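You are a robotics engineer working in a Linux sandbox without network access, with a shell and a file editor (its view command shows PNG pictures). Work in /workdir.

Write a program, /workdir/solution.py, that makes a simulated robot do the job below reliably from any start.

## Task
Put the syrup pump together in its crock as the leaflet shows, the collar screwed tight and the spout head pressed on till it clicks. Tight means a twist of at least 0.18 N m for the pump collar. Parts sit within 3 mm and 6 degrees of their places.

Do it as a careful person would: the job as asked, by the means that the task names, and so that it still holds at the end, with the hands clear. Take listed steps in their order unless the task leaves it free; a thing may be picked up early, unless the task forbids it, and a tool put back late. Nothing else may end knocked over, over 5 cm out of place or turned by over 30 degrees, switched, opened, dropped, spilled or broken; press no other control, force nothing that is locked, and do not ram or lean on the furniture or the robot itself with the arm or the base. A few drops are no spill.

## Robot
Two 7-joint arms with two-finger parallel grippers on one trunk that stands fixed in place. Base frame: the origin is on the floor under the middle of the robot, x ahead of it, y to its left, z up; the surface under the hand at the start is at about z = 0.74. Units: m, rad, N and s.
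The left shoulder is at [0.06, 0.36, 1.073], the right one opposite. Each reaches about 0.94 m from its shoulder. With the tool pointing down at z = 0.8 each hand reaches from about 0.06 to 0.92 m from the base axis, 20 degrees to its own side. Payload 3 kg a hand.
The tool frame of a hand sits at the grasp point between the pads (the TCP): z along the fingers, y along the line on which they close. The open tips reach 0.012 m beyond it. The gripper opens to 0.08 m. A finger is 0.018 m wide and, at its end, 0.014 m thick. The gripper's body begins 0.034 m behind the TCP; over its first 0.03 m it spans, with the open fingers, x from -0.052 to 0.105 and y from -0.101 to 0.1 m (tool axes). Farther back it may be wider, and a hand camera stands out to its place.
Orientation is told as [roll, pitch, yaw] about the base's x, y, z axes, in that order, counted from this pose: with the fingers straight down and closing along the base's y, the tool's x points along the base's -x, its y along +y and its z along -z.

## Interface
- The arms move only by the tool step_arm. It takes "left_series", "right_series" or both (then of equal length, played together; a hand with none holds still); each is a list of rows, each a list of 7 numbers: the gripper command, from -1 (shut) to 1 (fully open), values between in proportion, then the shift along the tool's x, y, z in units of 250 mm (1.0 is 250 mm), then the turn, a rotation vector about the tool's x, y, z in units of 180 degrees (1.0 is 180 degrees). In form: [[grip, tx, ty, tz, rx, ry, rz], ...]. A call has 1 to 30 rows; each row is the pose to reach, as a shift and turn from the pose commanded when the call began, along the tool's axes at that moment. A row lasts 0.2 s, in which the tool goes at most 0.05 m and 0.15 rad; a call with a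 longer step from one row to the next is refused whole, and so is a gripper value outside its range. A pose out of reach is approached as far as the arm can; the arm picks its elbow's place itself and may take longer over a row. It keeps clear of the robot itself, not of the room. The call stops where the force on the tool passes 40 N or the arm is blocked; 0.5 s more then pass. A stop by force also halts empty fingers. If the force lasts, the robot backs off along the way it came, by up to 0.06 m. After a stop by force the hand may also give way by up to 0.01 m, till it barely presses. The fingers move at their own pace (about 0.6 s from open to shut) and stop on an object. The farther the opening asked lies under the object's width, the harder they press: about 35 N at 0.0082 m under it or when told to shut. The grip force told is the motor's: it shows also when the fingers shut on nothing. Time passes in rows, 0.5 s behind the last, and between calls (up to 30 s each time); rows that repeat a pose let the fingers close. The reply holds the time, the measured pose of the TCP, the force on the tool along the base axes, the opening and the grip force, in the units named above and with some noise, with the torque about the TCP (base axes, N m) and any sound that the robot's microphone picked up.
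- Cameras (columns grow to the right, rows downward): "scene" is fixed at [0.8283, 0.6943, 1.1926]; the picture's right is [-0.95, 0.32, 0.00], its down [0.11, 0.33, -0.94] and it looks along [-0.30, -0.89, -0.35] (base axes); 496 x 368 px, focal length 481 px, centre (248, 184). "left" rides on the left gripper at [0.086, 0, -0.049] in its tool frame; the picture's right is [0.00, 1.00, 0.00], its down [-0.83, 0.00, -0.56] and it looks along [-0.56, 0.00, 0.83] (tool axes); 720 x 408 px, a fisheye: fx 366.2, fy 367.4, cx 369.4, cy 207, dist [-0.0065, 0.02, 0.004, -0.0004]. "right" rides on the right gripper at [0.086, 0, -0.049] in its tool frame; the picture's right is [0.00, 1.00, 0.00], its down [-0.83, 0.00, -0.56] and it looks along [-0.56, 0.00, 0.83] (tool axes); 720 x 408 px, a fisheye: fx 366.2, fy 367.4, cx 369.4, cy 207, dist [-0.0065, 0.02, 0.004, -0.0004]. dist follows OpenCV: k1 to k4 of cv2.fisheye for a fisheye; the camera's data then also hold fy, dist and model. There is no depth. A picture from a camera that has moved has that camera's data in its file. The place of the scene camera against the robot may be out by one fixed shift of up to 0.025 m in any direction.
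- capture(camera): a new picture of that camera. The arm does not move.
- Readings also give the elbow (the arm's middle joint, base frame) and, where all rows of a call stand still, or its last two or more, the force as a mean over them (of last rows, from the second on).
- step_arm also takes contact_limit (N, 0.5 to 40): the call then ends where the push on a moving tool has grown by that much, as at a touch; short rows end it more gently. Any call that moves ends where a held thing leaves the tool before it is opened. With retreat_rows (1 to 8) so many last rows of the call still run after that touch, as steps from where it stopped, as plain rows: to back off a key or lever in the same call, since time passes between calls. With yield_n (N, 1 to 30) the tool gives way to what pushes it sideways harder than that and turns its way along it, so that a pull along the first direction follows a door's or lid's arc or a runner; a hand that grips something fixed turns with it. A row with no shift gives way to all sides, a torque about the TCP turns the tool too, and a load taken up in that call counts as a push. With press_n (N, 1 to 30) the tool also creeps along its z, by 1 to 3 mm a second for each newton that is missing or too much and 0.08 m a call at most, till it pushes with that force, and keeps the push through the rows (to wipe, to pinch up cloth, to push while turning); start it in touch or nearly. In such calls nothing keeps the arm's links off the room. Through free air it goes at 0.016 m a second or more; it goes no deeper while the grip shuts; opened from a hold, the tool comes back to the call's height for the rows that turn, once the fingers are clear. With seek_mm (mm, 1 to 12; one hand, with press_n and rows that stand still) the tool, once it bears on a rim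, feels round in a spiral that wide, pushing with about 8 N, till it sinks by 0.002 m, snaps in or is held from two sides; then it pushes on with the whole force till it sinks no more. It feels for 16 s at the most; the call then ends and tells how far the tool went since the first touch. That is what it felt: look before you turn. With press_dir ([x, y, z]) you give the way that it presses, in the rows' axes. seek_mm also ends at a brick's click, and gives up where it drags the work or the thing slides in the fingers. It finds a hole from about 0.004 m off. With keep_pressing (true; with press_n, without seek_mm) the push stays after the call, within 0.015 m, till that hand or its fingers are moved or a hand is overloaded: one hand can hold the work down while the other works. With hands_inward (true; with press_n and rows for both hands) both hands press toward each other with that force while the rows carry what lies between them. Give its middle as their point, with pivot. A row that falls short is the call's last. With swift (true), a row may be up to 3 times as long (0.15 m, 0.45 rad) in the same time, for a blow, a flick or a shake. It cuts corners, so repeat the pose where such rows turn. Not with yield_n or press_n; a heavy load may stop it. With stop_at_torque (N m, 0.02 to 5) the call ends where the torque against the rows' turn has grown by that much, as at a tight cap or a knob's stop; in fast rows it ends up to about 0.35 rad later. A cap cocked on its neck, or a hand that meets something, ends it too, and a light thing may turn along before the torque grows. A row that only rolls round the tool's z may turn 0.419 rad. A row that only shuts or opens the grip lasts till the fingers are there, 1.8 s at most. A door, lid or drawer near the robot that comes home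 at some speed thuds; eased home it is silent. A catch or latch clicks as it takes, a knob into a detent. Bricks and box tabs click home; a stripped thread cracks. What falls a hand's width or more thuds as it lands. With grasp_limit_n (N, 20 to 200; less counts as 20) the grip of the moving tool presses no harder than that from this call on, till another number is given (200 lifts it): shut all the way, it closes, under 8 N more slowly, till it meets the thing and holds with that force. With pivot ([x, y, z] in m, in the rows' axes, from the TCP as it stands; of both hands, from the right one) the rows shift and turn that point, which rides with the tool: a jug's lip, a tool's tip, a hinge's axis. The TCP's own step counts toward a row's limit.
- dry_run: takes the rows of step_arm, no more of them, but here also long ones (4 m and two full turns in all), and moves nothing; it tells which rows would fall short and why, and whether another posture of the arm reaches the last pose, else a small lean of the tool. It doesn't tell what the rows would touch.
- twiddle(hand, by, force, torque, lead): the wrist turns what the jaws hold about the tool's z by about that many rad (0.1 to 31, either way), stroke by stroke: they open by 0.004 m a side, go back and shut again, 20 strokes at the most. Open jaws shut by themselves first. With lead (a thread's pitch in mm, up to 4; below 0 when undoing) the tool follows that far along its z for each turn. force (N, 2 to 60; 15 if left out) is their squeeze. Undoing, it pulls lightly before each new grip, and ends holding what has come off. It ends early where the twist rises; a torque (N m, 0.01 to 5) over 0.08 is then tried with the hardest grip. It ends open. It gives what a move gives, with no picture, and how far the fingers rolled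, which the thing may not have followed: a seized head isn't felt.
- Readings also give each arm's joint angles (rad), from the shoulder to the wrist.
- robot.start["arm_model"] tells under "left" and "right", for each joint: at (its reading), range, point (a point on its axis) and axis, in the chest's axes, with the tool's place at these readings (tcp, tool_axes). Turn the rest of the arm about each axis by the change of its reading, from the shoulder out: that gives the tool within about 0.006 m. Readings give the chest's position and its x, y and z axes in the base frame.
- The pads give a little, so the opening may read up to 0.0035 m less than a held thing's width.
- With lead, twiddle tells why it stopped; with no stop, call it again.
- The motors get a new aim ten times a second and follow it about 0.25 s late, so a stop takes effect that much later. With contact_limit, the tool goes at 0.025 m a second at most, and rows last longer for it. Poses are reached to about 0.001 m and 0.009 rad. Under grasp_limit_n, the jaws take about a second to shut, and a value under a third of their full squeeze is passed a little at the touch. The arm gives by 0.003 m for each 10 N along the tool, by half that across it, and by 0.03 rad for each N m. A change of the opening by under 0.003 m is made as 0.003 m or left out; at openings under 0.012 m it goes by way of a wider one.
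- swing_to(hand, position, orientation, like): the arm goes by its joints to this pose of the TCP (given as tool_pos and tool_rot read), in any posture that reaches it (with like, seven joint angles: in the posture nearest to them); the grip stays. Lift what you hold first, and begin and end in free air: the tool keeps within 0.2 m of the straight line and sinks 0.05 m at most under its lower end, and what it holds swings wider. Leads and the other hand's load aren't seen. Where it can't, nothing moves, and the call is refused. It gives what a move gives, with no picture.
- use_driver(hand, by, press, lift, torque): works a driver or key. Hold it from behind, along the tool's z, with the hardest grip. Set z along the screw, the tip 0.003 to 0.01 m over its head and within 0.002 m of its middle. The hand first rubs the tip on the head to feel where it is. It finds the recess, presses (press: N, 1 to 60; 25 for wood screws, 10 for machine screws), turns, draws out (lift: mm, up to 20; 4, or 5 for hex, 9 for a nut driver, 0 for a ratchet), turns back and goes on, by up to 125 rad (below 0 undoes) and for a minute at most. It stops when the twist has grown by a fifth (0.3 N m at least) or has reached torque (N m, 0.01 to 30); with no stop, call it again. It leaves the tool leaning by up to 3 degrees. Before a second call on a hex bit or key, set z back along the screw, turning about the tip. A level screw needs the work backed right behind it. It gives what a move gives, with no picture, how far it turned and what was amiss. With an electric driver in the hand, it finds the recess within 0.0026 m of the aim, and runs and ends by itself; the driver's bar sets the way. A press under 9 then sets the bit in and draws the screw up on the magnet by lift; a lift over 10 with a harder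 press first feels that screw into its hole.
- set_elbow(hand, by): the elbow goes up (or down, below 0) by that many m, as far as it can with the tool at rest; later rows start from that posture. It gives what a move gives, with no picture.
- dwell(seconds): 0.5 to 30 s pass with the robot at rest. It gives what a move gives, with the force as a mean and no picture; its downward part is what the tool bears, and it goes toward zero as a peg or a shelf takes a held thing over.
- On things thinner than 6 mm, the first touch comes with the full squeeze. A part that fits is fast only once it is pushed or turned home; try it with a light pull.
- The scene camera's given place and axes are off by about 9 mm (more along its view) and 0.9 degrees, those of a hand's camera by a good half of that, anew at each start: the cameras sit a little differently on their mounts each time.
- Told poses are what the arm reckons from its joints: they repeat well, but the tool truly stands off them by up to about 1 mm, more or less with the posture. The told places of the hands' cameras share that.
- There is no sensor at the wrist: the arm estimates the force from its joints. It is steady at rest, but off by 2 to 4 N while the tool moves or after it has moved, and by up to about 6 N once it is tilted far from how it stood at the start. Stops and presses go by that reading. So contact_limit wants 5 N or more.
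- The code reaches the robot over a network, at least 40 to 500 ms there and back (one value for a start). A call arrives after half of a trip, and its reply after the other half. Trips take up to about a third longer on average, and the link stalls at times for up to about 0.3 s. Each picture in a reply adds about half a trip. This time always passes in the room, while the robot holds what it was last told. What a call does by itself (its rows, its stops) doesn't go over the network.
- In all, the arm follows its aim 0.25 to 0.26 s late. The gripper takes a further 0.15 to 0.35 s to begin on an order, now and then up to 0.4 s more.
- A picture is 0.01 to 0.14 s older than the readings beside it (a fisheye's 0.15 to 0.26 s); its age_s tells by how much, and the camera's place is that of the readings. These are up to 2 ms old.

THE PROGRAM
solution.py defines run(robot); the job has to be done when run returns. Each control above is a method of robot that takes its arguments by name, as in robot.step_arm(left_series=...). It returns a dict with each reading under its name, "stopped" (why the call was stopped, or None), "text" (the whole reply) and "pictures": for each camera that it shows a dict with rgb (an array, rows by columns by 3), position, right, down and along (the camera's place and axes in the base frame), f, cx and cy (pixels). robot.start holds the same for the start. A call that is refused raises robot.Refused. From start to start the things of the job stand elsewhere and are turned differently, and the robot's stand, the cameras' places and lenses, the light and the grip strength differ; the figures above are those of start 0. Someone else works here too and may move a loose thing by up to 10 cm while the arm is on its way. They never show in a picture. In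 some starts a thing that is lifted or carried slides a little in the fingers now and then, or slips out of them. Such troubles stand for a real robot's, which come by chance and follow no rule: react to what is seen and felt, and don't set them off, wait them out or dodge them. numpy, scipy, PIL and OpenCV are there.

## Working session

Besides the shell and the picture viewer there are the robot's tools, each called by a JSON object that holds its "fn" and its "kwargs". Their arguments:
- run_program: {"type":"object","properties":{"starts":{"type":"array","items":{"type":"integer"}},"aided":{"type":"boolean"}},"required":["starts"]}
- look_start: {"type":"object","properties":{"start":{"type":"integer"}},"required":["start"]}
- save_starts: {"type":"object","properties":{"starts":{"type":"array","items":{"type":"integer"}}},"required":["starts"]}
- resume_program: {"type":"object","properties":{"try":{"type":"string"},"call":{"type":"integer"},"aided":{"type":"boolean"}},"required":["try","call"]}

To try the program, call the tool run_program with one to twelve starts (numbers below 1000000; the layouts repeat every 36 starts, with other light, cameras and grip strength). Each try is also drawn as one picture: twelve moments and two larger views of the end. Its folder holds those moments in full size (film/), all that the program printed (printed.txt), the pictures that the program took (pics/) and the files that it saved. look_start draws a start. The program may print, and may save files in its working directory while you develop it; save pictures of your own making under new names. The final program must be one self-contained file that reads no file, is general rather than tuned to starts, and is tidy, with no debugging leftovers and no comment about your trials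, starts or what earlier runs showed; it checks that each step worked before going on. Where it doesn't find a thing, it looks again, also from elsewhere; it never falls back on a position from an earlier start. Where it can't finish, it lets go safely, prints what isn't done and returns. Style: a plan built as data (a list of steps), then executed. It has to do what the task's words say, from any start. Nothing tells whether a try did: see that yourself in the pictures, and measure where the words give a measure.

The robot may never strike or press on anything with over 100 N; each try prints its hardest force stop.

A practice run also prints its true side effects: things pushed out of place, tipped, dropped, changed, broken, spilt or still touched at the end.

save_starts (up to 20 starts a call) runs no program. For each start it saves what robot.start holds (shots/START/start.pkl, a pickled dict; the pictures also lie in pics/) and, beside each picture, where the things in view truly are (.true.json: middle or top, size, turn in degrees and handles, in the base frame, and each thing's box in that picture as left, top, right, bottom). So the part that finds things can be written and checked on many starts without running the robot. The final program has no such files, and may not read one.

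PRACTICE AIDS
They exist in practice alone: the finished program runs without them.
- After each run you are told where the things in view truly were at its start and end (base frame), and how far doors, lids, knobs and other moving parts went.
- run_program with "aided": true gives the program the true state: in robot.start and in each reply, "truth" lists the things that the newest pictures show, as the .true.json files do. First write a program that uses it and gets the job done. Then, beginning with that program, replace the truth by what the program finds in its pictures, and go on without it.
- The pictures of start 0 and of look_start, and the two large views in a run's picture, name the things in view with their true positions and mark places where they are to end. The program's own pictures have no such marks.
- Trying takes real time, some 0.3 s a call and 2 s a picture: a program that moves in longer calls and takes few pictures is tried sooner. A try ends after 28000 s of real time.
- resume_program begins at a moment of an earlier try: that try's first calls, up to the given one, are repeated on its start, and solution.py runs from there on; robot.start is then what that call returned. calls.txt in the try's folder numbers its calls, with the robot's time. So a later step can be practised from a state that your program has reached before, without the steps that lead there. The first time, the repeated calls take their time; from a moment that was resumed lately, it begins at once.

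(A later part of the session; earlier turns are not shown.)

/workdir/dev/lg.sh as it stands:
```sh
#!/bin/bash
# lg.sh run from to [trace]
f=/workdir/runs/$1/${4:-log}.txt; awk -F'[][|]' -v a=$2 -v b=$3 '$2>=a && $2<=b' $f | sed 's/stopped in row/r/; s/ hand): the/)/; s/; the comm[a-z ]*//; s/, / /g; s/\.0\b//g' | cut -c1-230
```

{"fn": "run_program", "kwargs": {"starts": [6,8,13,15,16,17], "aided": true}}

```text
start 6: the program ran to its end; ended at 1444 s after 920 calls; force stops 1, the hardest at 308 N; side effects: sy seal on the floor; picture: runs/055_start6/film.png
truly, at the start (base frame, m): neck seal middle [0.536, 0.135, 0.759], turned -127.0 degrees; pump barrel middle [0.739, -0.029, 0.796], turned 139.0 degrees; valve ball middle [0.608, 0.213, 0.748], turned 8.0 degrees; pump spring middle [0.409, -0.109, 0.765], turned -159.0 degrees; pump plunger middle [0.65, 0.137, 0.779], turned -170.0 degrees; portion ring middle [0.608, -0.183, 0.747], turned 168.0 degrees; pump collar middle [0.468, 0.048, 0.752], turned 167.0 degrees; spout head middle [0.457, -0.062, 0.755], turned 61.0 degrees; syrup crock middle [0.601, -0.035, 0.809], turned -135.0 degrees; valve rest middle [0.555, 0.161, 0.75], turned -127.0 degrees; syrup pump leaflet middle [0.875, -0.19, 0.873], turned -135.0 degrees; orange granola card middle [0.837, 0.457, 0.771], turned -135.0 degrees; drying block middle [0.76, 0.095, 0.765], turned -135.0 degrees
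truly, at the end (base frame, m): pump barrel middle [0.739, -0.029, 0.796], turned 139.0 degrees; valve ball middle [0.608, 0.213, 0.748], turned 8.0 degrees; pump spring middle [0.409, -0.109, 0.765], turned -159.0 degrees; pump plunger middle [0.65, 0.137, 0.779], turned -170.0 degrees; portion ring middle [0.608, -0.183, 0.747], turned 168.0 degrees; pump collar middle [0.468, 0.048, 0.752], turned 167.0 degrees; spout head middle [0.457, -0.062, 0.755], turned 61.0 degrees
[239|395|v37] TROUBLE the neck seal is not in its place || T [0.606, -0.033, 0.88] tilt 12 yaw -8.0 z [0.871, 0.889]
[372|602|v60] TROUBLE something is in the hand's way at the neck seal || T [0.516, -0.161, 0.743] tilt 0 yaw 148.0 z [0.74, 0.746]
[473|760|v81] TROUBLE something is in the hand's way at the neck seal || T [0.516, -0.161, 0.744] tilt 0 yaw 154.0 z [0.741, 0.747]
[625|992|v115] TROUBLE the neck seal is not to be seen || T [0.552, -0.069, 0.003] tilt 0 yaw -95.0 z [0.0, 0.006]
[777|1227|v149] TROUBLE the neck seal is not to be seen || T [0.552, -0.069, 0.003] tilt 0 yaw -95.0 z [0.0, 0.006]
[914|1431|v180] TROUBLE the neck seal is not to be seen || T [0.552, -0.069, 0.003] tilt 0 yaw -95.0 z [0.0, 0.006]
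Not done: neck seal, barrel.
cpu 159 calls 920 views 181

start 8: the program ran to its end; ended at 458 s after 276 calls; force stops 0; side effects: none; picture: runs/055_start8/film.png
truly, at the start (base frame, m): neck seal middle [0.683, 0.162, 0.759], turned -122.0 degrees; pump barrel middle [0.929, 0.201, 0.796], turned -104.0 degrees; valve ball middle [0.75, 0.281, 0.748], turned 26.0 degrees; pump spring middle [0.719, -0.04, 0.765], turned 40.0 degrees; pump plunger middle [0.566, 0.095, 0.779], turned -173.0 degrees; portion ring middle [0.558, -0.068, 0.747], turned 152.0 degrees; pump collar middle [0.461, -0.081, 0.752], turned 124.0 degrees; spout head middle [0.486, 0.017, 0.755], turned 47.0 degrees; syrup crock middle [0.636, 0.0, 0.809], turned -135.0 degrees; valve rest middle [0.7, 0.189, 0.75], turned -122.0 degrees; syrup pump leaflet middle [0.827, -0.166, 0.873], turned -132.0 degrees
truly, at the end (base frame, m): neck seal middle [0.636, 0.0, 0.878], turned -49.0 degrees; pump barrel middle [0.637, -0.001, 0.829], turned 8.0 degrees; valve ball middle [0.75, 0.281, 0.748], turned 26.0 degrees; pump spring middle [0.719, -0.04, 0.765], turned 40.0 degrees; pump plunger middle [0.566, 0.095, 0.779], turned -173.0 degrees; portion ring middle [0.558, -0.068, 0.747], turned 152.0 degrees; pump collar middle [0.461, -0.081, 0.752], turned 124.0 degrees; spout head middle [0.486, 0.017, 0.755], turned 47.0 degrees
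The pump is put together, the collar is tight and the spout head has clicked.
cpu 17 calls 276 views 46

start 13: the program ran to its end; ended at 1102 s after 788 calls; force stops 0; side effects: none; picture: runs/055_start13/film.png
truly, at the start (base frame, m): neck seal middle [0.68, 0.051, 0.759], turned -134.0 degrees; pump barrel middle [0.899, 0.033, 0.796], turned -90.0 degrees; valve ball middle [0.771, 0.128, 0.748], turned 147.0 degrees; pump spring middle [0.917, 0.119, 0.765], turned -153.0 degrees; pump plunger middle [0.571, 0.162, 0.779], turned 52.0 degrees; portion ring middle [0.615, 0.092, 0.747], turned -42.0 degrees; pump collar middle [0.488, -0.035, 0.752], turned 154.0 degrees; spout head middle [0.468, -0.134, 0.755], turned -137.0 degrees; syrup pump leaflet middle [0.81, -0.316, 0.873], turned -131.0 degrees; syrup crock middle [0.636, -0.071, 0.809], turned -135.0 degrees; valve rest middle [0.703, 0.074, 0.75], turned -134.0 degrees
truly, at the end (base frame, m): neck seal middle [0.638, -0.065, 0.879], turned 22.0 degrees; pump barrel middle [0.899, 0.034, 0.796], turned -90.0 degrees; valve ball middle [0.771, 0.128, 0.748], turned 147.0 degrees; pump spring middle [0.917, 0.119, 0.765], turned -153.0 degrees; pump plunger middle [0.571, 0.162, 0.779], turned 52.0 degrees; portion ring middle [0.615, 0.092, 0.747], turned -42.0 degrees; pump collar middle [0.488, -0.035, 0.752], turned 154.0 degrees; spout head middle [0.468, -0.134, 0.755], turned -137.0 degrees
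[246|364|v41] TROUBLE the crock is not where it was || T [0.635, -0.071, 0.963] tilt 1 yaw 149.0 z [0.907, 1.019]
[352|507|v61] TROUBLE the crock is not where it was || T [0.899, 0.034, 0.796] tilt 0 yaw -90.0 z [0.74, 0.852]
[458|648|v81] TROUBLE the crock is not where it was || T [0.899, 0.034, 0.796] tilt 0 yaw -90.0 z [0.74, 0.852]
[563|788|v101] TROUBLE the crock is not where it was || T [0.899, 0.034, 0.796] tilt 0 yaw -90.0 z [0.74, 0.852]
Putting back failed: the right arm stopped: stopped in row 4 (right hand): the held thing left the tool; the commanded pose is now the measured one.
[665|930|v121] TROUBLE the crock is not where it was || T [0.899, 0.034, 0.796] tilt 0 yaw -90.0 z [0.74, 0.852]
[772|1076|v141] TROUBLE the crock is not where it was || T [0.899, 0.034, 0.796] tilt 0 yaw -90.0 z [0.74, 0.852]
Not done: barrel.
cpu 64 calls 788 views 142

start 15: the program ran to its end; ended at 437 s after 289 calls; force stops 1, the hardest at 40 N; side effects: none; picture: runs/055_start15/film.png
truly, at the start (base frame, m): neck seal middle [0.594, 0.115, 0.759], turned -144.0 degrees; pump barrel middle [0.832, 0.009, 0.796], turned -172.0 degrees; valve ball middle [0.667, 0.284, 0.748], turned 116.0 degrees; pump spring middle [0.873, 0.062, 0.765], turned 120.0 degrees; pump plunger middle [0.662, -0.109, 0.779], turned 60.0 degrees; portion ring middle [0.509, 0.045, 0.747], turned -83.0 degrees; pump collar middle [0.573, -0.163, 0.752], turned -50.0 degrees; spout head middle [0.378, 0.006, 0.755], turned 142.0 degrees; syrup crock middle [0.601, -0.035, 0.809], turned -135.0 degrees; syrup pump leaflet middle [0.744, -0.277, 0.873], turned -139.0 degrees; valve rest middle [0.62, 0.134, 0.75], turned -144.0 degrees; orange granola card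 middle [0.837, 0.457, 0.771], turned -135.0 degrees; teal muesli card middle [0.868, 0.426, 0.771], turned -135.0 degrees; card holder middle [0.852, 0.442, 0.751], turned -135.0 degrees; drying block middle [0.76, 0.095, 0.765], turned -135.0 degrees
truly, at the end (base frame, m): neck seal middle [0.601, -0.036, 0.879], turned 179.0 degrees; pump barrel middle [0.602, -0.035, 0.829], turned -6.0 degrees; valve ball middle [0.667, 0.284, 0.748], turned 116.0 degrees; pump spring middle [0.873, 0.062, 0.765], turned 120.0 degrees; pump plunger middle [0.662, -0.109, 0.779], turned 60.0 degrees; portion ring middle [0.509, 0.045, 0.747], turned -83.0 degrees; pump collar middle [0.573, -0.163, 0.752], turned -50.0 degrees; spout head middle [0.378, 0.006, 0.755], turned 142.0 degrees
The pump is put together, the collar is tight and the spout head has clicked.
cpu 18 calls 289 views 46

start 16: the program ran to its end; ended at 1129 s after 650 calls; force stops 1, the hardest at 56 N; side effects: none; picture: runs/055_start16/film.png
truly, at the start (base frame, m): neck seal middle [0.59, 0.07, 0.759], turned -124.0 degrees; pump barrel middle [0.501, 0.001, 0.796], turned 139.0 degrees; valve ball middle [0.748, 0.192, 0.748], turned -64.0 degrees; pump spring middle [0.712, 0.094, 0.765], turned -79.0 degrees; pump plunger middle [0.682, 0.042, 0.779], turned 64.0 degrees; portion ring middle [0.723, -0.121, 0.747], turned -27.0 degrees; pump collar middle [0.505, -0.269, 0.752], turned -128.0 degrees; spout head middle [0.514, -0.118, 0.755], turned -158.0 degrees; valve rest middle [0.608, 0.096, 0.75], turned -124.0 degrees; syrup crock middle [0.636, -0.071, 0.809], turned -135.0 degrees; drying block middle [0.795, 0.06, 0.765], turned -135.0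 degrees; syrup pump leaflet middle [0.84, -0.283, 0.873], turned -126.0 degrees
truly, at the end (base frame, m): neck seal middle [0.551, 0.069, 0.746], turned 27.0 degrees; pump barrel middle [0.501, 0.001, 0.796], turned 139.0 degrees; valve ball middle [0.748, 0.192, 0.748], turned -64.0 degrees; pump spring middle [0.712, 0.094, 0.765], turned -79.0 degrees; pump plunger middle [0.682, 0.042, 0.779], turned 64.0 degrees; portion ring middle [0.723, -0.121, 0.747], turned -27.0 degrees; pump collar middle [0.505, -0.269, 0.752], turned -128.0 degrees; spout head middle [0.514, -0.118, 0.755], turned -158.0 degrees
[133|216|v27] TROUBLE the fingers don't hold the neck seal || T [0.547, 0.068, 0.746] tilt 10 yaw 18.0 z [0.739, 0.754]
[235|391|v48] TROUBLE something is in the hand's way at the neck seal || T [0.548, 0.068, 0.746] tilt 10 yaw 19.0 z [0.739, 0.754]
[337|571|v69] TROUBLE something is in the hand's way at the neck seal || T [0.548, 0.068, 0.746] tilt 10 yaw 21.0 z [0.739, 0.754]
[440|752|v90] TROUBLE something is in the hand's way at the neck seal || T [0.548, 0.068, 0.746] tilt 10 yaw 21.0 z [0.739, 0.754]
[542|931|v111] TROUBLE something is in the hand's way at the neck seal || T [0.55, 0.069, 0.746] tilt 10 yaw 24.0 z [0.739, 0.754]
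[644|1118|v132] TROUBLE something is in the hand's way at the neck seal || T [0.551, 0.069, 0.746] tilt 10 yaw 27.0 z [0.739, 0.754]
Not done: neck seal, barrel.
cpu 105 calls 650 views 133

start 17: the program ran to its end; ended at 2033 s after 1228 calls; force stops 0; side effects: sy seal is still touched; picture: runs/055_start17/film.png
truly, at the start (base frame, m): neck seal middle [0.447, 0.12, 0.759], turned -106.0 degrees; pump barrel middle [0.411, 0.017, 0.796], turned -2.0 degrees; valve ball middle [0.468, -0.078, 0.748], turned 65.0 degrees; pump spring middle [0.556, 0.184, 0.765], turned 153.0 degrees; pump plunger middle [0.553, 0.265, 0.779], turned -140.0 degrees; portion ring middle [0.416, -0.11, 0.747], turned -108.0 degrees; pump collar middle [0.691, -0.276, 0.752], turned -62.0 degrees; spout head middle [0.519, -0.298, 0.755], turned -25.0 degrees; drying block middle [0.62, 0.155, 0.765], turned -90.0 degrees; teal muesli card middle [0.462, 0.465, 0.771], turned -90.0 degrees; hopper seal middle [0.558, 0.466, 0.747], turned -90.0 degrees; valve rest middle [0.456, 0.15, 0.75], turned -106.0 degrees; orange granola card middle [0.418, 0.465, 0.771], turned -90.0 degrees; card holder middle [0.44, 0.465, 0.751], turned -90.0 degrees; syrup crock middle [0.6, -0.05, 0.809], turned -90.0 degrees; wheel housing middle [0.558, 0.558, 0.77], turned -90.0 degrees
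truly, at the end (base frame, m): neck seal middle [0.38, -0.471, 1.111], turned -7.0 degrees; pump barrel middle [0.411, 0.017, 0.796], turned -2.0 degrees; valve ball middle [0.468, -0.078, 0.748], turned 65.0 degrees; pump spring middle [0.556, 0.184, 0.765], turned 153.0 degrees; pump plunger middle [0.553, 0.265, 0.779], turned -140.0 degrees; portion ring middle [0.416, -0.11, 0.747], turned -108.0 degrees; pump collar middle [0.691, -0.276, 0.752], turned -62.0 degrees; spout head middle [0.519, -0.298, 0.755], turned -25.0 degrees; orange granola card middle [0.418, 0.465, 0.771], turned -90.0 degrees; teal muesli card middle [0.462, 0.465, 0.771], turned -90.0 degrees; card holder middle [0.44, 0.465, 0.751], turned -90.0 degrees; wheel knob middle [0.45, 0.578, 0.75], turned -90.0 degrees; wheel housing middle [0.558, 0.558, 0.77], turned -90.0 degrees; paddle wheel middle [0.449, 0.66, 0.759], turned -90.0 degrees; hopper seal middle [0.558, 0.466, 0.747], turned -90.0 degrees; dispenser chute middle [0.558, 0.65, 0.758], turned -90.0 degrees
[165|256|v30] TROUBLE the neck seal is not to be seen || T [0.486, -0.158, 0.881] tilt 91 yaw -24.0 z [0.86, 0.902]
[394|636|v79] TROUBLE the neck seal is not to be seen || T [0.348, -0.014, 0.882] tilt 92 yaw 0.0 z [0.861, 0.903]
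[623|1032|v128] TROUBLE the neck seal is not to be seen || T [0.347, -0.001, 0.881] tilt 94 yaw 0.0 z [0.86, 0.902]
[824|1367|v171] TROUBLE the neck seal is not to be seen || T [0.788, -0.358, 0.881] tilt 95 yaw -52.0 z [0.861, 0.902]
[1023|1693|v214] TROUBLE the neck seal is not to be seen || T [0.794, -0.349, 0.882] tilt 95 yaw -52.0 z [0.861, 0.902]
[1222|2020|v257] TROUBLE the neck seal is not to be seen || T [0.668, -0.348, 0.881] tilt 97 yaw -53.0 z [0.86, 0.902]
Not done: neck seal, barrel.
cpu 247 calls 1228 views 258
```

```bash
cd /workdir; dev/lg.sh 055_start6 120 245 | grep -v "carry\|found\|stand" | cut -c1-190; echo ...; dev/lg.sh 055_start6 300 500 | grep -v "carry\|found\|stand\|first look\|crock" | cut -c1-190
```

```text
[124|178|v26] confirm neck seal 0.921 [0.5367 0.1355 0.756] || T [0.536 0.135 0.759] tilt 0 yaw -127 z [0.756 0.762] err [0.7 0.5 0]
[127|186|v27] confirm neck seal 0.8046 [0.5365 0.1356 0.756] || T [0.536 0.135 0.759] tilt 0 yaw -127 z [0.756 0.762] err [0.5 0.6 0]
[133|197|v27] shut neck seal 0.0398 20.3
[134|201|v27] MOVED neck seal [0.536 0.135 0.759] [0.542 0.132 0.758] 29
[134|201|v27]   stop step_arm r 21 (right) held thing left the toolNone [0.5365 0.1352 0.775] [1.5 -1 0.4] 0.0281
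[135|202|v27] MOVED neck seal [0.542 0.132 0.758] [0.548 0.126 0.757] 35
[135|202|v27] holds neck seal 0.0062 || T [0.548 0.126 0.757] tilt 35 yaw -126 z [0.743 0.771]
[141|216|v27] MOVED neck seal [0.534 -0.158 0.743] [0.561 -0.155 0.744] 0
[143|220|v27] MOVED neck seal [0.561 -0.155 0.744] [0.56 -0.156 0.755] 0
[144|225|v27] MOVED neck seal [0.56 -0.156 0.755] [0.534 -0.159 0.755] 0
[145|226|v27] holds neck seal 0.0043 || T [0.534 -0.159 0.755] tilt 0 yaw -83 z [0.751 0.758]
[145|226|v27] CLINGS
[146|228|v27] MOVED neck seal [0.534 -0.159 0.755] [0.535 -0.158 0.745] 0
[148|231|v27] MOVED neck seal [0.534 -0.159 0.744] [0.561 -0.155 0.744] 1
[150|234|v27] MOVED neck seal [0.56 -0.155 0.744] [0.561 -0.156 0.755] 1
[151|239|v27] MOVED neck seal [0.561 -0.156 0.755] [0.532 -0.161 0.743] 0
[152|240|v27] holds neck seal 0 || T [0.532 -0.161 0.743] tilt 0 yaw -97 z [0.74 0.746]
[171|268|v30] examined neck seal 0.9439 [0.5325 -0.1614 0.7428] 0 || T [0.532 -0.161 0.743] tilt 0 yaw -97 z [0.74 0.746]
[171|268|v30] grasp neck seal set down right 2.474 0 8.538e-07
[177|285|v31] confirm neck seal 0.9215 [0.5322 -0.1612 0.74] || T [0.532 -0.161 0.743] tilt 0 yaw -97 z [0.74 0.746] err [0.2 -0.2 0]
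[180|293|v32] confirm neck seal 0.8915 [0.5318 -0.1613 0.74] || T [0.532 -0.161 0.743] tilt 0 yaw -97 z [0.74 0.746] err [-0.2 -0.3 0]
[188|309|v32] shut neck seal 0.0047 0.2
[190|310|v33] gripped neck seal [-0.1 0.2 0] || T [0.532 -0.162 0.743] tilt 0 yaw -96 z [0.74 0.746] err [-0.4 0.8 0]
[191|312|v33] MOVED neck seal [0.532 -0.162 0.743] [0.532 -0.161 0.749] 0
[192|313|v33] holds neck seal 0.0051 || T [0.532 -0.162 0.749] tilt 0 yaw -96 z [0.745 0.752]
[195|319|v33] holds neck seal 0.0051 || T [0.601 -0.035 0.906] tilt 0 yaw -43 z [0.903 0.909]
[197|320|v34] in hand 0.6672 [0 0.1 0] [-0 0 -0] 0.5663 [0.3059 -0.1783 0.9225]
[197|320|v34] held neck seal || T [0.601 -0.035 0.906] tilt 0 yaw -43 z [0.903 0.909] err [-1 0.8 -0.2]
[197|320|v34] crock 0.7712 [-0.2 -0.2 0] || T [0.601 -0.035 0.809] tilt 0 yaw -135 z [0.74 0.878] err [0.2 -0.5 -0] dyaw 0.5
[200|322|v35] in hand 0.616 [0.1 0.1 0] [-0 0 -0] 0.2636 [0.4 -0.2 -22.6]
[200|322|v35] held neck seal || T [0.602 -0.036 0.901] tilt 0 yaw -43 z [0.898 0.904] err [-0.4 0.2 0.1]
[200|322|v35] crock 0.7803 [-0.4 -0 0] || T [0.601 -0.035 0.809] tilt 0 yaw -135 z [0.74 0.878] err [-0.1 -0.5 -0] dyaw 0.5
[204|327|v35]   stop step_arm r 6 (right) force on the tool changed by as much as was askedNone [0.6008 -0.0359 0.89] [0.9 0.6 -1.1] 0.0055
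[205|329|v35]   stop step_arm r 3 (right) force on the tool changed by as much as was askedNone [0.6008 -0.0359 0.8899] [1.5 -0.5 -1] 0.0055
[205|329|v35] lowered neck seal 1.614 [0.1 -0.1] || T [0.602 -0.036 0.88] tilt 0 yaw -43 z [0.877 0.883]
[206|330|v35] holds neck seal 0.0055 || T [0.602 -0.036 0.88] tilt 0 yaw -43 z [0.877 0.883]
[211|343|v35] holds neck seal 0.0059 || T [0.599 -0.037 0.892] tilt 1 yaw -35 z [0.889 0.895]
[211|343|v35] CLINGS
[218|359|v35] holds neck seal 0.0062 || T [0.599 -0.037 0.891] tilt 1 yaw -37 z [0.888 0.895]
[218|359|v35] CLINGS
[219|361|v35]   stop step_arm r 7 (right) force on the tool changed by as much as was askedNone [0.6013 -0.0354 0.8917] [-0.5 0.2 -0.1] 0.0062
[225|375|v35] holds neck seal 0.0082 || T [0.601 -0.037 0.896] tilt 12 yaw -31 z [0.887 0.905]
[239|395|v37] crock 0.8023 [1.9 0.1 0] || T [0.603 -0.036 0.809] tilt 0 yaw -132 z [0.74 0.878] err [-0.2 0.5 -0] dyaw -2.5
[239|395|v37] on seat neck seal 0.7502 [2.6 2.2 1.9] [-8 -12.5 -134.5] || T [0.606 -0.033 0.88] tilt 12 yaw -8 z [0.871 0.889] err [-0.1 0.1 -0.1]
[239|395|v37] TROUBLE the neck seal is not in its place || T [0.606 -0.033 0.88] tilt 12 yaw -8 z [0.871 0.889]
[243|400|v37] STEP neck seal True
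...
[311|488|v53] on seat neck seal 0.7441 [2.6 2.3 1.8] [-8.6 -13 -136.3] || T [0.606 -0.033 0.88] tilt 12 yaw -8 z [0.871 0.889] err [-0.3 -0.1 -0.1]
[311|488|v53] grasp neck seal lay aside right 0.7842 0 0
[317|496|v54] confirm neck seal 0.8693 [0.6066 -0.0326 0.877] || T [0.606 -0.033 0.88] tilt 12 yaw -8 z [0.871 0.889] err [0.1 0 -0.1]
[320|504|v55] confirm neck seal 0.7032 [0.6064 -0.0324 0.877] || T [0.606 -0.033 0.88] tilt 12 yaw -8 z [0.871 0.889] err [-0.1 0.2 -0.1]
[328|516|v55] shut neck seal 0.0047 19.8
[330|519|v55] holds neck seal 0.0047 || T [0.606 -0.033 0.888] tilt 4 yaw -8 z [0.883 0.893]
[335|534|v55] MOVED neck seal [0.517 -0.161 0.752] [0.516 -0.161 0.743] 0
[339|543|v55] holds neck seal 0 || T [0.516 -0.161 0.743] tilt 0 yaw 148 z [0.74 0.746]
[358|572|v58] examined neck seal 0.9423 [0.5167 -0.1615 0.7428] 0 || T [0.516 -0.161 0.743] tilt 0 yaw 148 z [0.74 0.746]
[358|572|v58] grasp neck seal set down right 2.372 0 0
[364|586|v59] confirm neck seal 0.9284 [0.5164 -0.1614 0.74] || T [0.516 -0.161 0.743] tilt 0 yaw 148 z [0.74 0.746] err [0.4 -0.4 0]
[367|594|v60] confirm neck seal 0.8846 [0.5163 -0.1616 0.74] || T [0.516 -0.161 0.743] tilt 0 yaw 148 z [0.74 0.746] err [0.3 -0.6 0]
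[371|601|v60]   stop step_arm r 18 (right) force on the tool changed by as much as was askedNone [0.5174 -0.1607 0.7581] [0.6 0.6 0.9] 0
[372|602|v60]   stop step_arm r 3 (right) force on the tool changed by as much as was askedNone [0.5161 -0.1612 0.757] [0.7 0.3 0] 0
[372|602|v60] TROUBLE something is in the hand's way at the neck seal || T [0.516 -0.161 0.743] tilt 0 yaw 148 z [0.74 0.746]
[376|608|v60] STEP neck seal True
[444|698|v76] on seat neck seal -0.009679 [-14.1 19.3 24.6] [-74.4 -64.3 -107.7] || T [0.516 -0.161 0.743] tilt 0 yaw 149 z [0.74 0.746] err [75 145.8 161.8]
[444|698|v76] candidate neck seal 0.9352 [0.5165 -0.1613 0.7428] 0 || T [0.516 -0.161 0.743] tilt 0 yaw 149 z [0.74 0.746]
[459|730|v79] examined neck seal 0.9401 [0.5163 -0.1613 0.7428] 0 || T [0.516 -0.161 0.743] tilt 0 yaw 149 z [0.74 0.746]
[459|730|v79] grasp neck seal set down right 2.472 0 0
[465|744|v80] confirm neck seal 0.9413 [0.5165 -0.1609 0.74] || T [0.516 -0.161 0.743] tilt 0 yaw 149 z [0.74 0.746] err [0.5 0.1 0]
[468|751|v81] confirm neck seal 0.9283 [0.516 -0.1611 0.74] || T [0.516 -0.161 0.743] tilt 0 yaw 149 z [0.74 0.746] err [0 -0.1 0]
[472|758|v81]   stop step_arm r 18 (right) force on the tool changed by as much as was askedNone [0.5162 -0.1608 0.7575] [-0.4 0.6 0.1] 0
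[473|760|v81]   stop step_arm r 3 (right) force on the tool changed by as much as was askedNone [0.5163 -0.1609 0.7571] [0.7 -0.2 -0.1] 0
[473|760|v81] TROUBLE something is in the hand's way at the neck seal || T [0.516 -0.161 0.744] tilt 0 yaw 154 z [0.741 0.747]
[475|762|v81] MOVED neck seal [0.516 -0.161 0.745] [0.52 -0.167 0.745] 4
[475|762|v81]   stop step_arm r 2 (right) force on the tool passed its limit at 308 N (the readings are from after th None [0.5158 -0.1611 0.7587] [1.5 -0.3 -1.3] 0.016
[476|764|v81] MOVED neck seal [0.52 -0.167 0.745] [0.52 -0.167 0.76] 4
[477|765|v81] STEP neck seal True
[479|770|v81]   stop swing_to None thud thud thud thud [0.3798 -0.5004 1.1196] [0.1 -0.7 -0.3] 0.016
[480|772|v81] MOVED neck seal [0.55 -0.111 0.043] [0.552 -0.069 0.003] 0
```

```bash
cd /workdir; dev/lg.sh 055_start13 165 250 | grep -v "carry\|found\|stand" | cut -c1-190; echo; dev/lg.sh 055_start17 125 150 trace | cut -c1-170
```

```text
[165|234|v30] examined neck seal 0.949 [0.5428 0.0739 0.7428] 0 || T [0.543 0.074 0.743] tilt 0 yaw -59 z [0.74 0.746]
[165|234|v30] grasp neck seal set down left 2.547 8.538e-07 0
[171|248|v31] confirm neck seal 0.9474 [0.5425 0.0736 0.74] || T [0.543 0.074 0.743] tilt 0 yaw -59 z [0.74 0.746] err [-0.5 -0.4 0]
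[174|255|v32] confirm neck seal 0.8736 [0.5423 0.0735 0.74] || T [0.543 0.074 0.743] tilt 0 yaw -59 z [0.74 0.746] err [-0.7 -0.5 0]
[182|270|v32] shut neck seal 0.0038 0.1
[184|272|v33] gripped neck seal [-1.3 0.8 0] || T [0.543 0.074 0.743] tilt 0 yaw -59 z [0.74 0.746] err [0.5 -1.4 0]
[185|273|v33] MOVED neck seal [0.543 0.074 0.743] [0.543 0.074 0.75] 0
[186|274|v33] holds neck seal 0.0038 || T [0.543 0.074 0.75] tilt 0 yaw -60 z [0.747 0.753]
[189|280|v33] holds neck seal 0.0041 || T [0.635 -0.072 0.906] tilt 0 yaw 8 z [0.903 0.91]
[191|282|v34] in hand 0.6317 [0.1 0 0] [0 0 -0] 0.6737 [-0.3241 0.0109 0.9154]
[191|282|v34] held neck seal || T [0.635 -0.072 0.906] tilt 0 yaw 8 z [0.903 0.909] err [1.4 0.1 0.4]
[191|282|v34] crock 0.7924 [0.2 0.3 0] || T [0.636 -0.071 0.809] tilt 0 yaw -135 z [0.74 0.878] err [0.5 0.6 -0] dyaw -0.5
[194|284|v35] in hand 0.7289 [-0.2 -0.1 -0] [-0 -0 -0] 0.289 [-0.1 0 -22.6]
[194|284|v35] held neck seal || T [0.635 -0.071 0.901] tilt 0 yaw 8 z [0.897 0.904] err [1.4 0.7 -0.2]
[194|284|v35] crock 0.7942 [0.1 -0.1 0] || T [0.636 -0.071 0.809] tilt 0 yaw -135 z [0.74 0.878] err [0.6 0.6 -0] dyaw -0.5
[198|288|v35]   stop step_arm r 5 (left) force on the tool changed by as much as was askedNone [0.6348 -0.0709 0.8899] [1.3 -0.5 -0.5] 0.0043
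[199|289|v35]   stop step_arm r 3 (left) force on the tool changed by as much as was askedNone [0.6354 -0.0709 0.8892] [1.5 -0.3 -0.7] 0.0043
[199|289|v35] lowered neck seal 2.096 [0.1 -0.1] || T [0.636 -0.071 0.88] tilt 0 yaw 8 z [0.877 0.883]
[200|290|v35] holds neck seal 0.0043 || T [0.636 -0.071 0.88] tilt 0 yaw 8 z [0.877 0.883]
[205|298|v35] holds neck seal 0.02 || T [0.636 -0.071 0.88] tilt 0 yaw 7 z [0.877 0.883]
[220|321|v37] crock 0.7867 [-0.1 -0.4 0] || T [0.636 -0.071 0.809] tilt 0 yaw -135 z [0.74 0.878] err [0.5 0.1 -0] dyaw -0.5
[220|321|v37] on seat neck seal 0.7135 [-1 -0.3 1.8] [-0.9 -0.1 -134.5] || T [0.636 -0.071 0.88] tilt 0 yaw 7 z [0.877 0.883] err [-0.4 -0.2 -0.2]
[220|321|v37] STEP barrel False
[220|321|v37] grasp barrel push home left 2.255 45.84 45.84
[227|333|v38] confirm barrel 0.5156 [0.8985 0.0337 0.74] || T [0.899 0.033 0.796] tilt 0 yaw -90 z [0.74 0.852] err [-0.5 0.7 0]
[230|341|v39] confirm barrel 0.6237 [0.8987 0.0337 0.74] || T [0.899 0.033 0.796] tilt 0 yaw -90 z [0.74 0.852] err [-0.3 0.7 0]
[237|351|v39] shut barrel 0.044 37.8
[239|352|v40] gripped barrel [0.2 0.4 -0.2] || T [0.899 0.034 0.796] tilt 0 yaw -90 z [0.74 0.852] err [-0.4 0.2 0]
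[240|353|v40] MOVED pump barrel [0.899 0.034 0.796] [0.9 0.034 0.801] 0
[241|355|v40] holds barrel 0.044 || T [0.9 0.034 0.802] tilt 0 yaw -90 z [0.746 0.858]
[244|363|v40] holds barrel 0.044 || T [0.635 -0.071 0.963] tilt 1 yaw 149 z [0.907 1.019]
[246|364|v41] in hand 0.5228 [-0.1 0.3 -0.1] [-0.1 0 -0.1] 0.5204 [-0.4 0 -0.7]
[246|364|v41] held barrel || T [0.635 -0.071 0.963] tilt 1 yaw 149 z [0.907 1.019] err [0.8 -0.3 0.3]
[246|364|v41] crock -0.1679 [-7.8 -8.1 0] || T [0.636 -0.071 0.809] tilt 0 yaw -135 z [0.74 0.878] err [-7.2 -8 -0] dyaw -0.5
[246|364|v41] TROUBLE the crock is not where it was || T [0.635 -0.071 0.963] tilt 1 yaw 149 z [0.907 1.019]

[127|184.7] step_arm 1  r [0.4463 0.1197 0.8034] [-0.003 0.005 -2.225] [0.5 0.5 0.7] 0.058 0 Mz 0.11   T [0.447 0.12 0.759] 0 -106
[128|185.7] step_arm 1  r [0.4456 0.1208 0.8038] [0 -0.002 -2.225] [1.2 0.1 -0.6] 0.058 0 Mz 0.04   T [0.447 0.12 0.759] 0 -106
[129|186.6] step_arm 1  r [0.4461 0.1196 0.8038] [0 -0.002 -2.225] [1.1 0.1 -0.1] 0.058 0 Mz 0.08   T [0.447 0.12 0.759] 0 -106
[130|190.9] step_arm 18 contact_limit=6 r [0.4465 0.1205 0.7691] [0 -0.002 -2.225] [0.4 -0.1 1.2] 0.058 0 Mz 0.24   T [0.447 0.12 0.759] 0 -106
[131|191.8] step_arm 1  r [0.4456 0.12 0.7677] [0.005 0.009 -2.225] [0.6 -0.6 -0.1] 0.058 0.1 Mz 0.21   T [0.447 0.12 0.759] 0 -106
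[132|192.6] step_arm 1  r [0.446 0.1202 0.769] [0 -0.002 -2.225] [1 -0.3 -0.4] 0.058 0.1 Mz 0.15   T [0.447 0.12 0.759] 0 -106
[133|193.5] step_arm 1  r [0.4461 0.1202 0.7691] [0 -0.002 -2.225] [1 -0.5 -0.4] 0.058 0 Mz 0.14   T [0.447 0.12 0.759] 0 -106
[134|195.8] step_arm 4 grasp_limit_n=20 r [0.4461 0.1202 0.7691] [0 -0.002 -2.225] [1 -0.4 -0.5] 0.0391 17.6 Mz 0.15   T [0.446 0.12 0.759] 0 -106
[135|199] step_arm 19  r [0.4463 0.1208 0.7732] [0.002 0.002 -2.225] [0.7 2 1.6] 0.0302 0.1 Mz 0.11 r 14 (right) held thing left the tool  T [0.441 0.115 0.769] 39 -126
[136|200.3] step_arm 3  r [0.4459 0.1207 0.7732] [0.002 0.002 -2.224] [1.3 0.6 -0.6] 0.0047 34.3 Mz 0.16   T [0.445 0.118 0.776] 88 -125
[137|201.8] step_arm 4  r [0.4464 0.121 0.7881] [0.002 0.002 -2.224] [1.4 0.4 -0.6] 0.0049 21.1 Mz 0.11   T [0.446 0.118 0.791] 88 -125
[138|207.9] step_arm 26  r [0.4736 -0.185 0.9038] [0.002 0.002 1.445] [1.7 0.5 -0.5] 0.0049 20.6 Mz -0.18   T [0.473 -0.183 0.907] 88 85
[139|209.4] step_arm 4  r [0.4753 -0.1848 0.7939] [-0.002 -0.004 1.436] [1.4 0.5 0.3] 0.0049 21.7 Mz 0.19   T [0.475 -0.183 0.797] 88 84
[140|214.2] step_arm 20 contact_limit=6 r [0.4745 -0.1856 0.7567] [-0.002 -0.004 1.436] [1.7 0.1 0.8] 0.0049 20.9 Mz 0.02 r 20 (right) force on the tool change  T [0.475 
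[141|215.5] step_arm 2 contact_limit=6 r [0.4746 -0.1853 0.7567] [0 -0.002 1.435] [1.8 0.4 0.7] 0.0049 21.2 Mz -0.02 r 2 (right) force on the tool changed  T [0.475 -0.18
[142|217.5] step_arm 3  r [0.4747 -0.1854 0.7567] [0 -0.002 1.443] [2.2 0.6 0.4] 0.0578 0.1 Mz 0   T [0.475 -0.183 0.76] 90 84
[143|219.8] step_arm 8  r [0.4744 -0.1852 0.7568] [0 -0.002 1.434] [1.3 -0.9 0.2] 0.0578 0 Mz 0   T [0.475 -0.183 0.76] 90 84
[144|221.1] step_arm 3  r [0.4743 -0.185 0.7673] [0 -0.002 1.434] [1.4 0.3 -0.5] 0.0578 0 Mz -0.09   T [0.475 -0.183 0.76] 90 84
[145|224.6] step_arm 4  r [0.4744 -0.185 0.7674] [0 -0.002 1.434] [1.3 0.3 -0.6] 0 25.3 Mz -0.08   T [0.482 -0.186 0.76] 72 82
[146|225.9] step_arm 3  r [0.4744 -0.1849 0.7674] [0 -0.002 1.434] [1.2 0.4 -0.6] 0 25.3 Mz -0.08   T [0.481 -0.186 0.76] 72 82
[147|226.8] step_arm 1  r [0.4744 -0.1847 0.7681] [0 -0.002 1.434] [0.4 0.5 -0.8] 0 25 Mz -0.05   T [0.479 -0.186 0.76] 79 81
[148|228.7] step_arm 3  r [0.4744 -0.1847 0.7681] [0 -0.002 1.434] [0.4 0.2 -1] 0.0581 0 Mz -0.05   T [0.449 -0.182 0.76] 77 81
[149|229.9] step_arm 3  r [0.4743 -0.1847 0.7833] [0 -0.002 1.434] [0.7 0.7 -1.6] 0.0581 0 Mz -0.01   T [0.444 -0.181 0.774] 97 81
[150|231.4] step_arm 4  r [0.4743 -0.1855 0.8283] [0 -0.002 1.434] [0 0.4 0.1] 0.0581 0 Mz -0.04   T [0.444 -0.181 0.819] 96 81
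```

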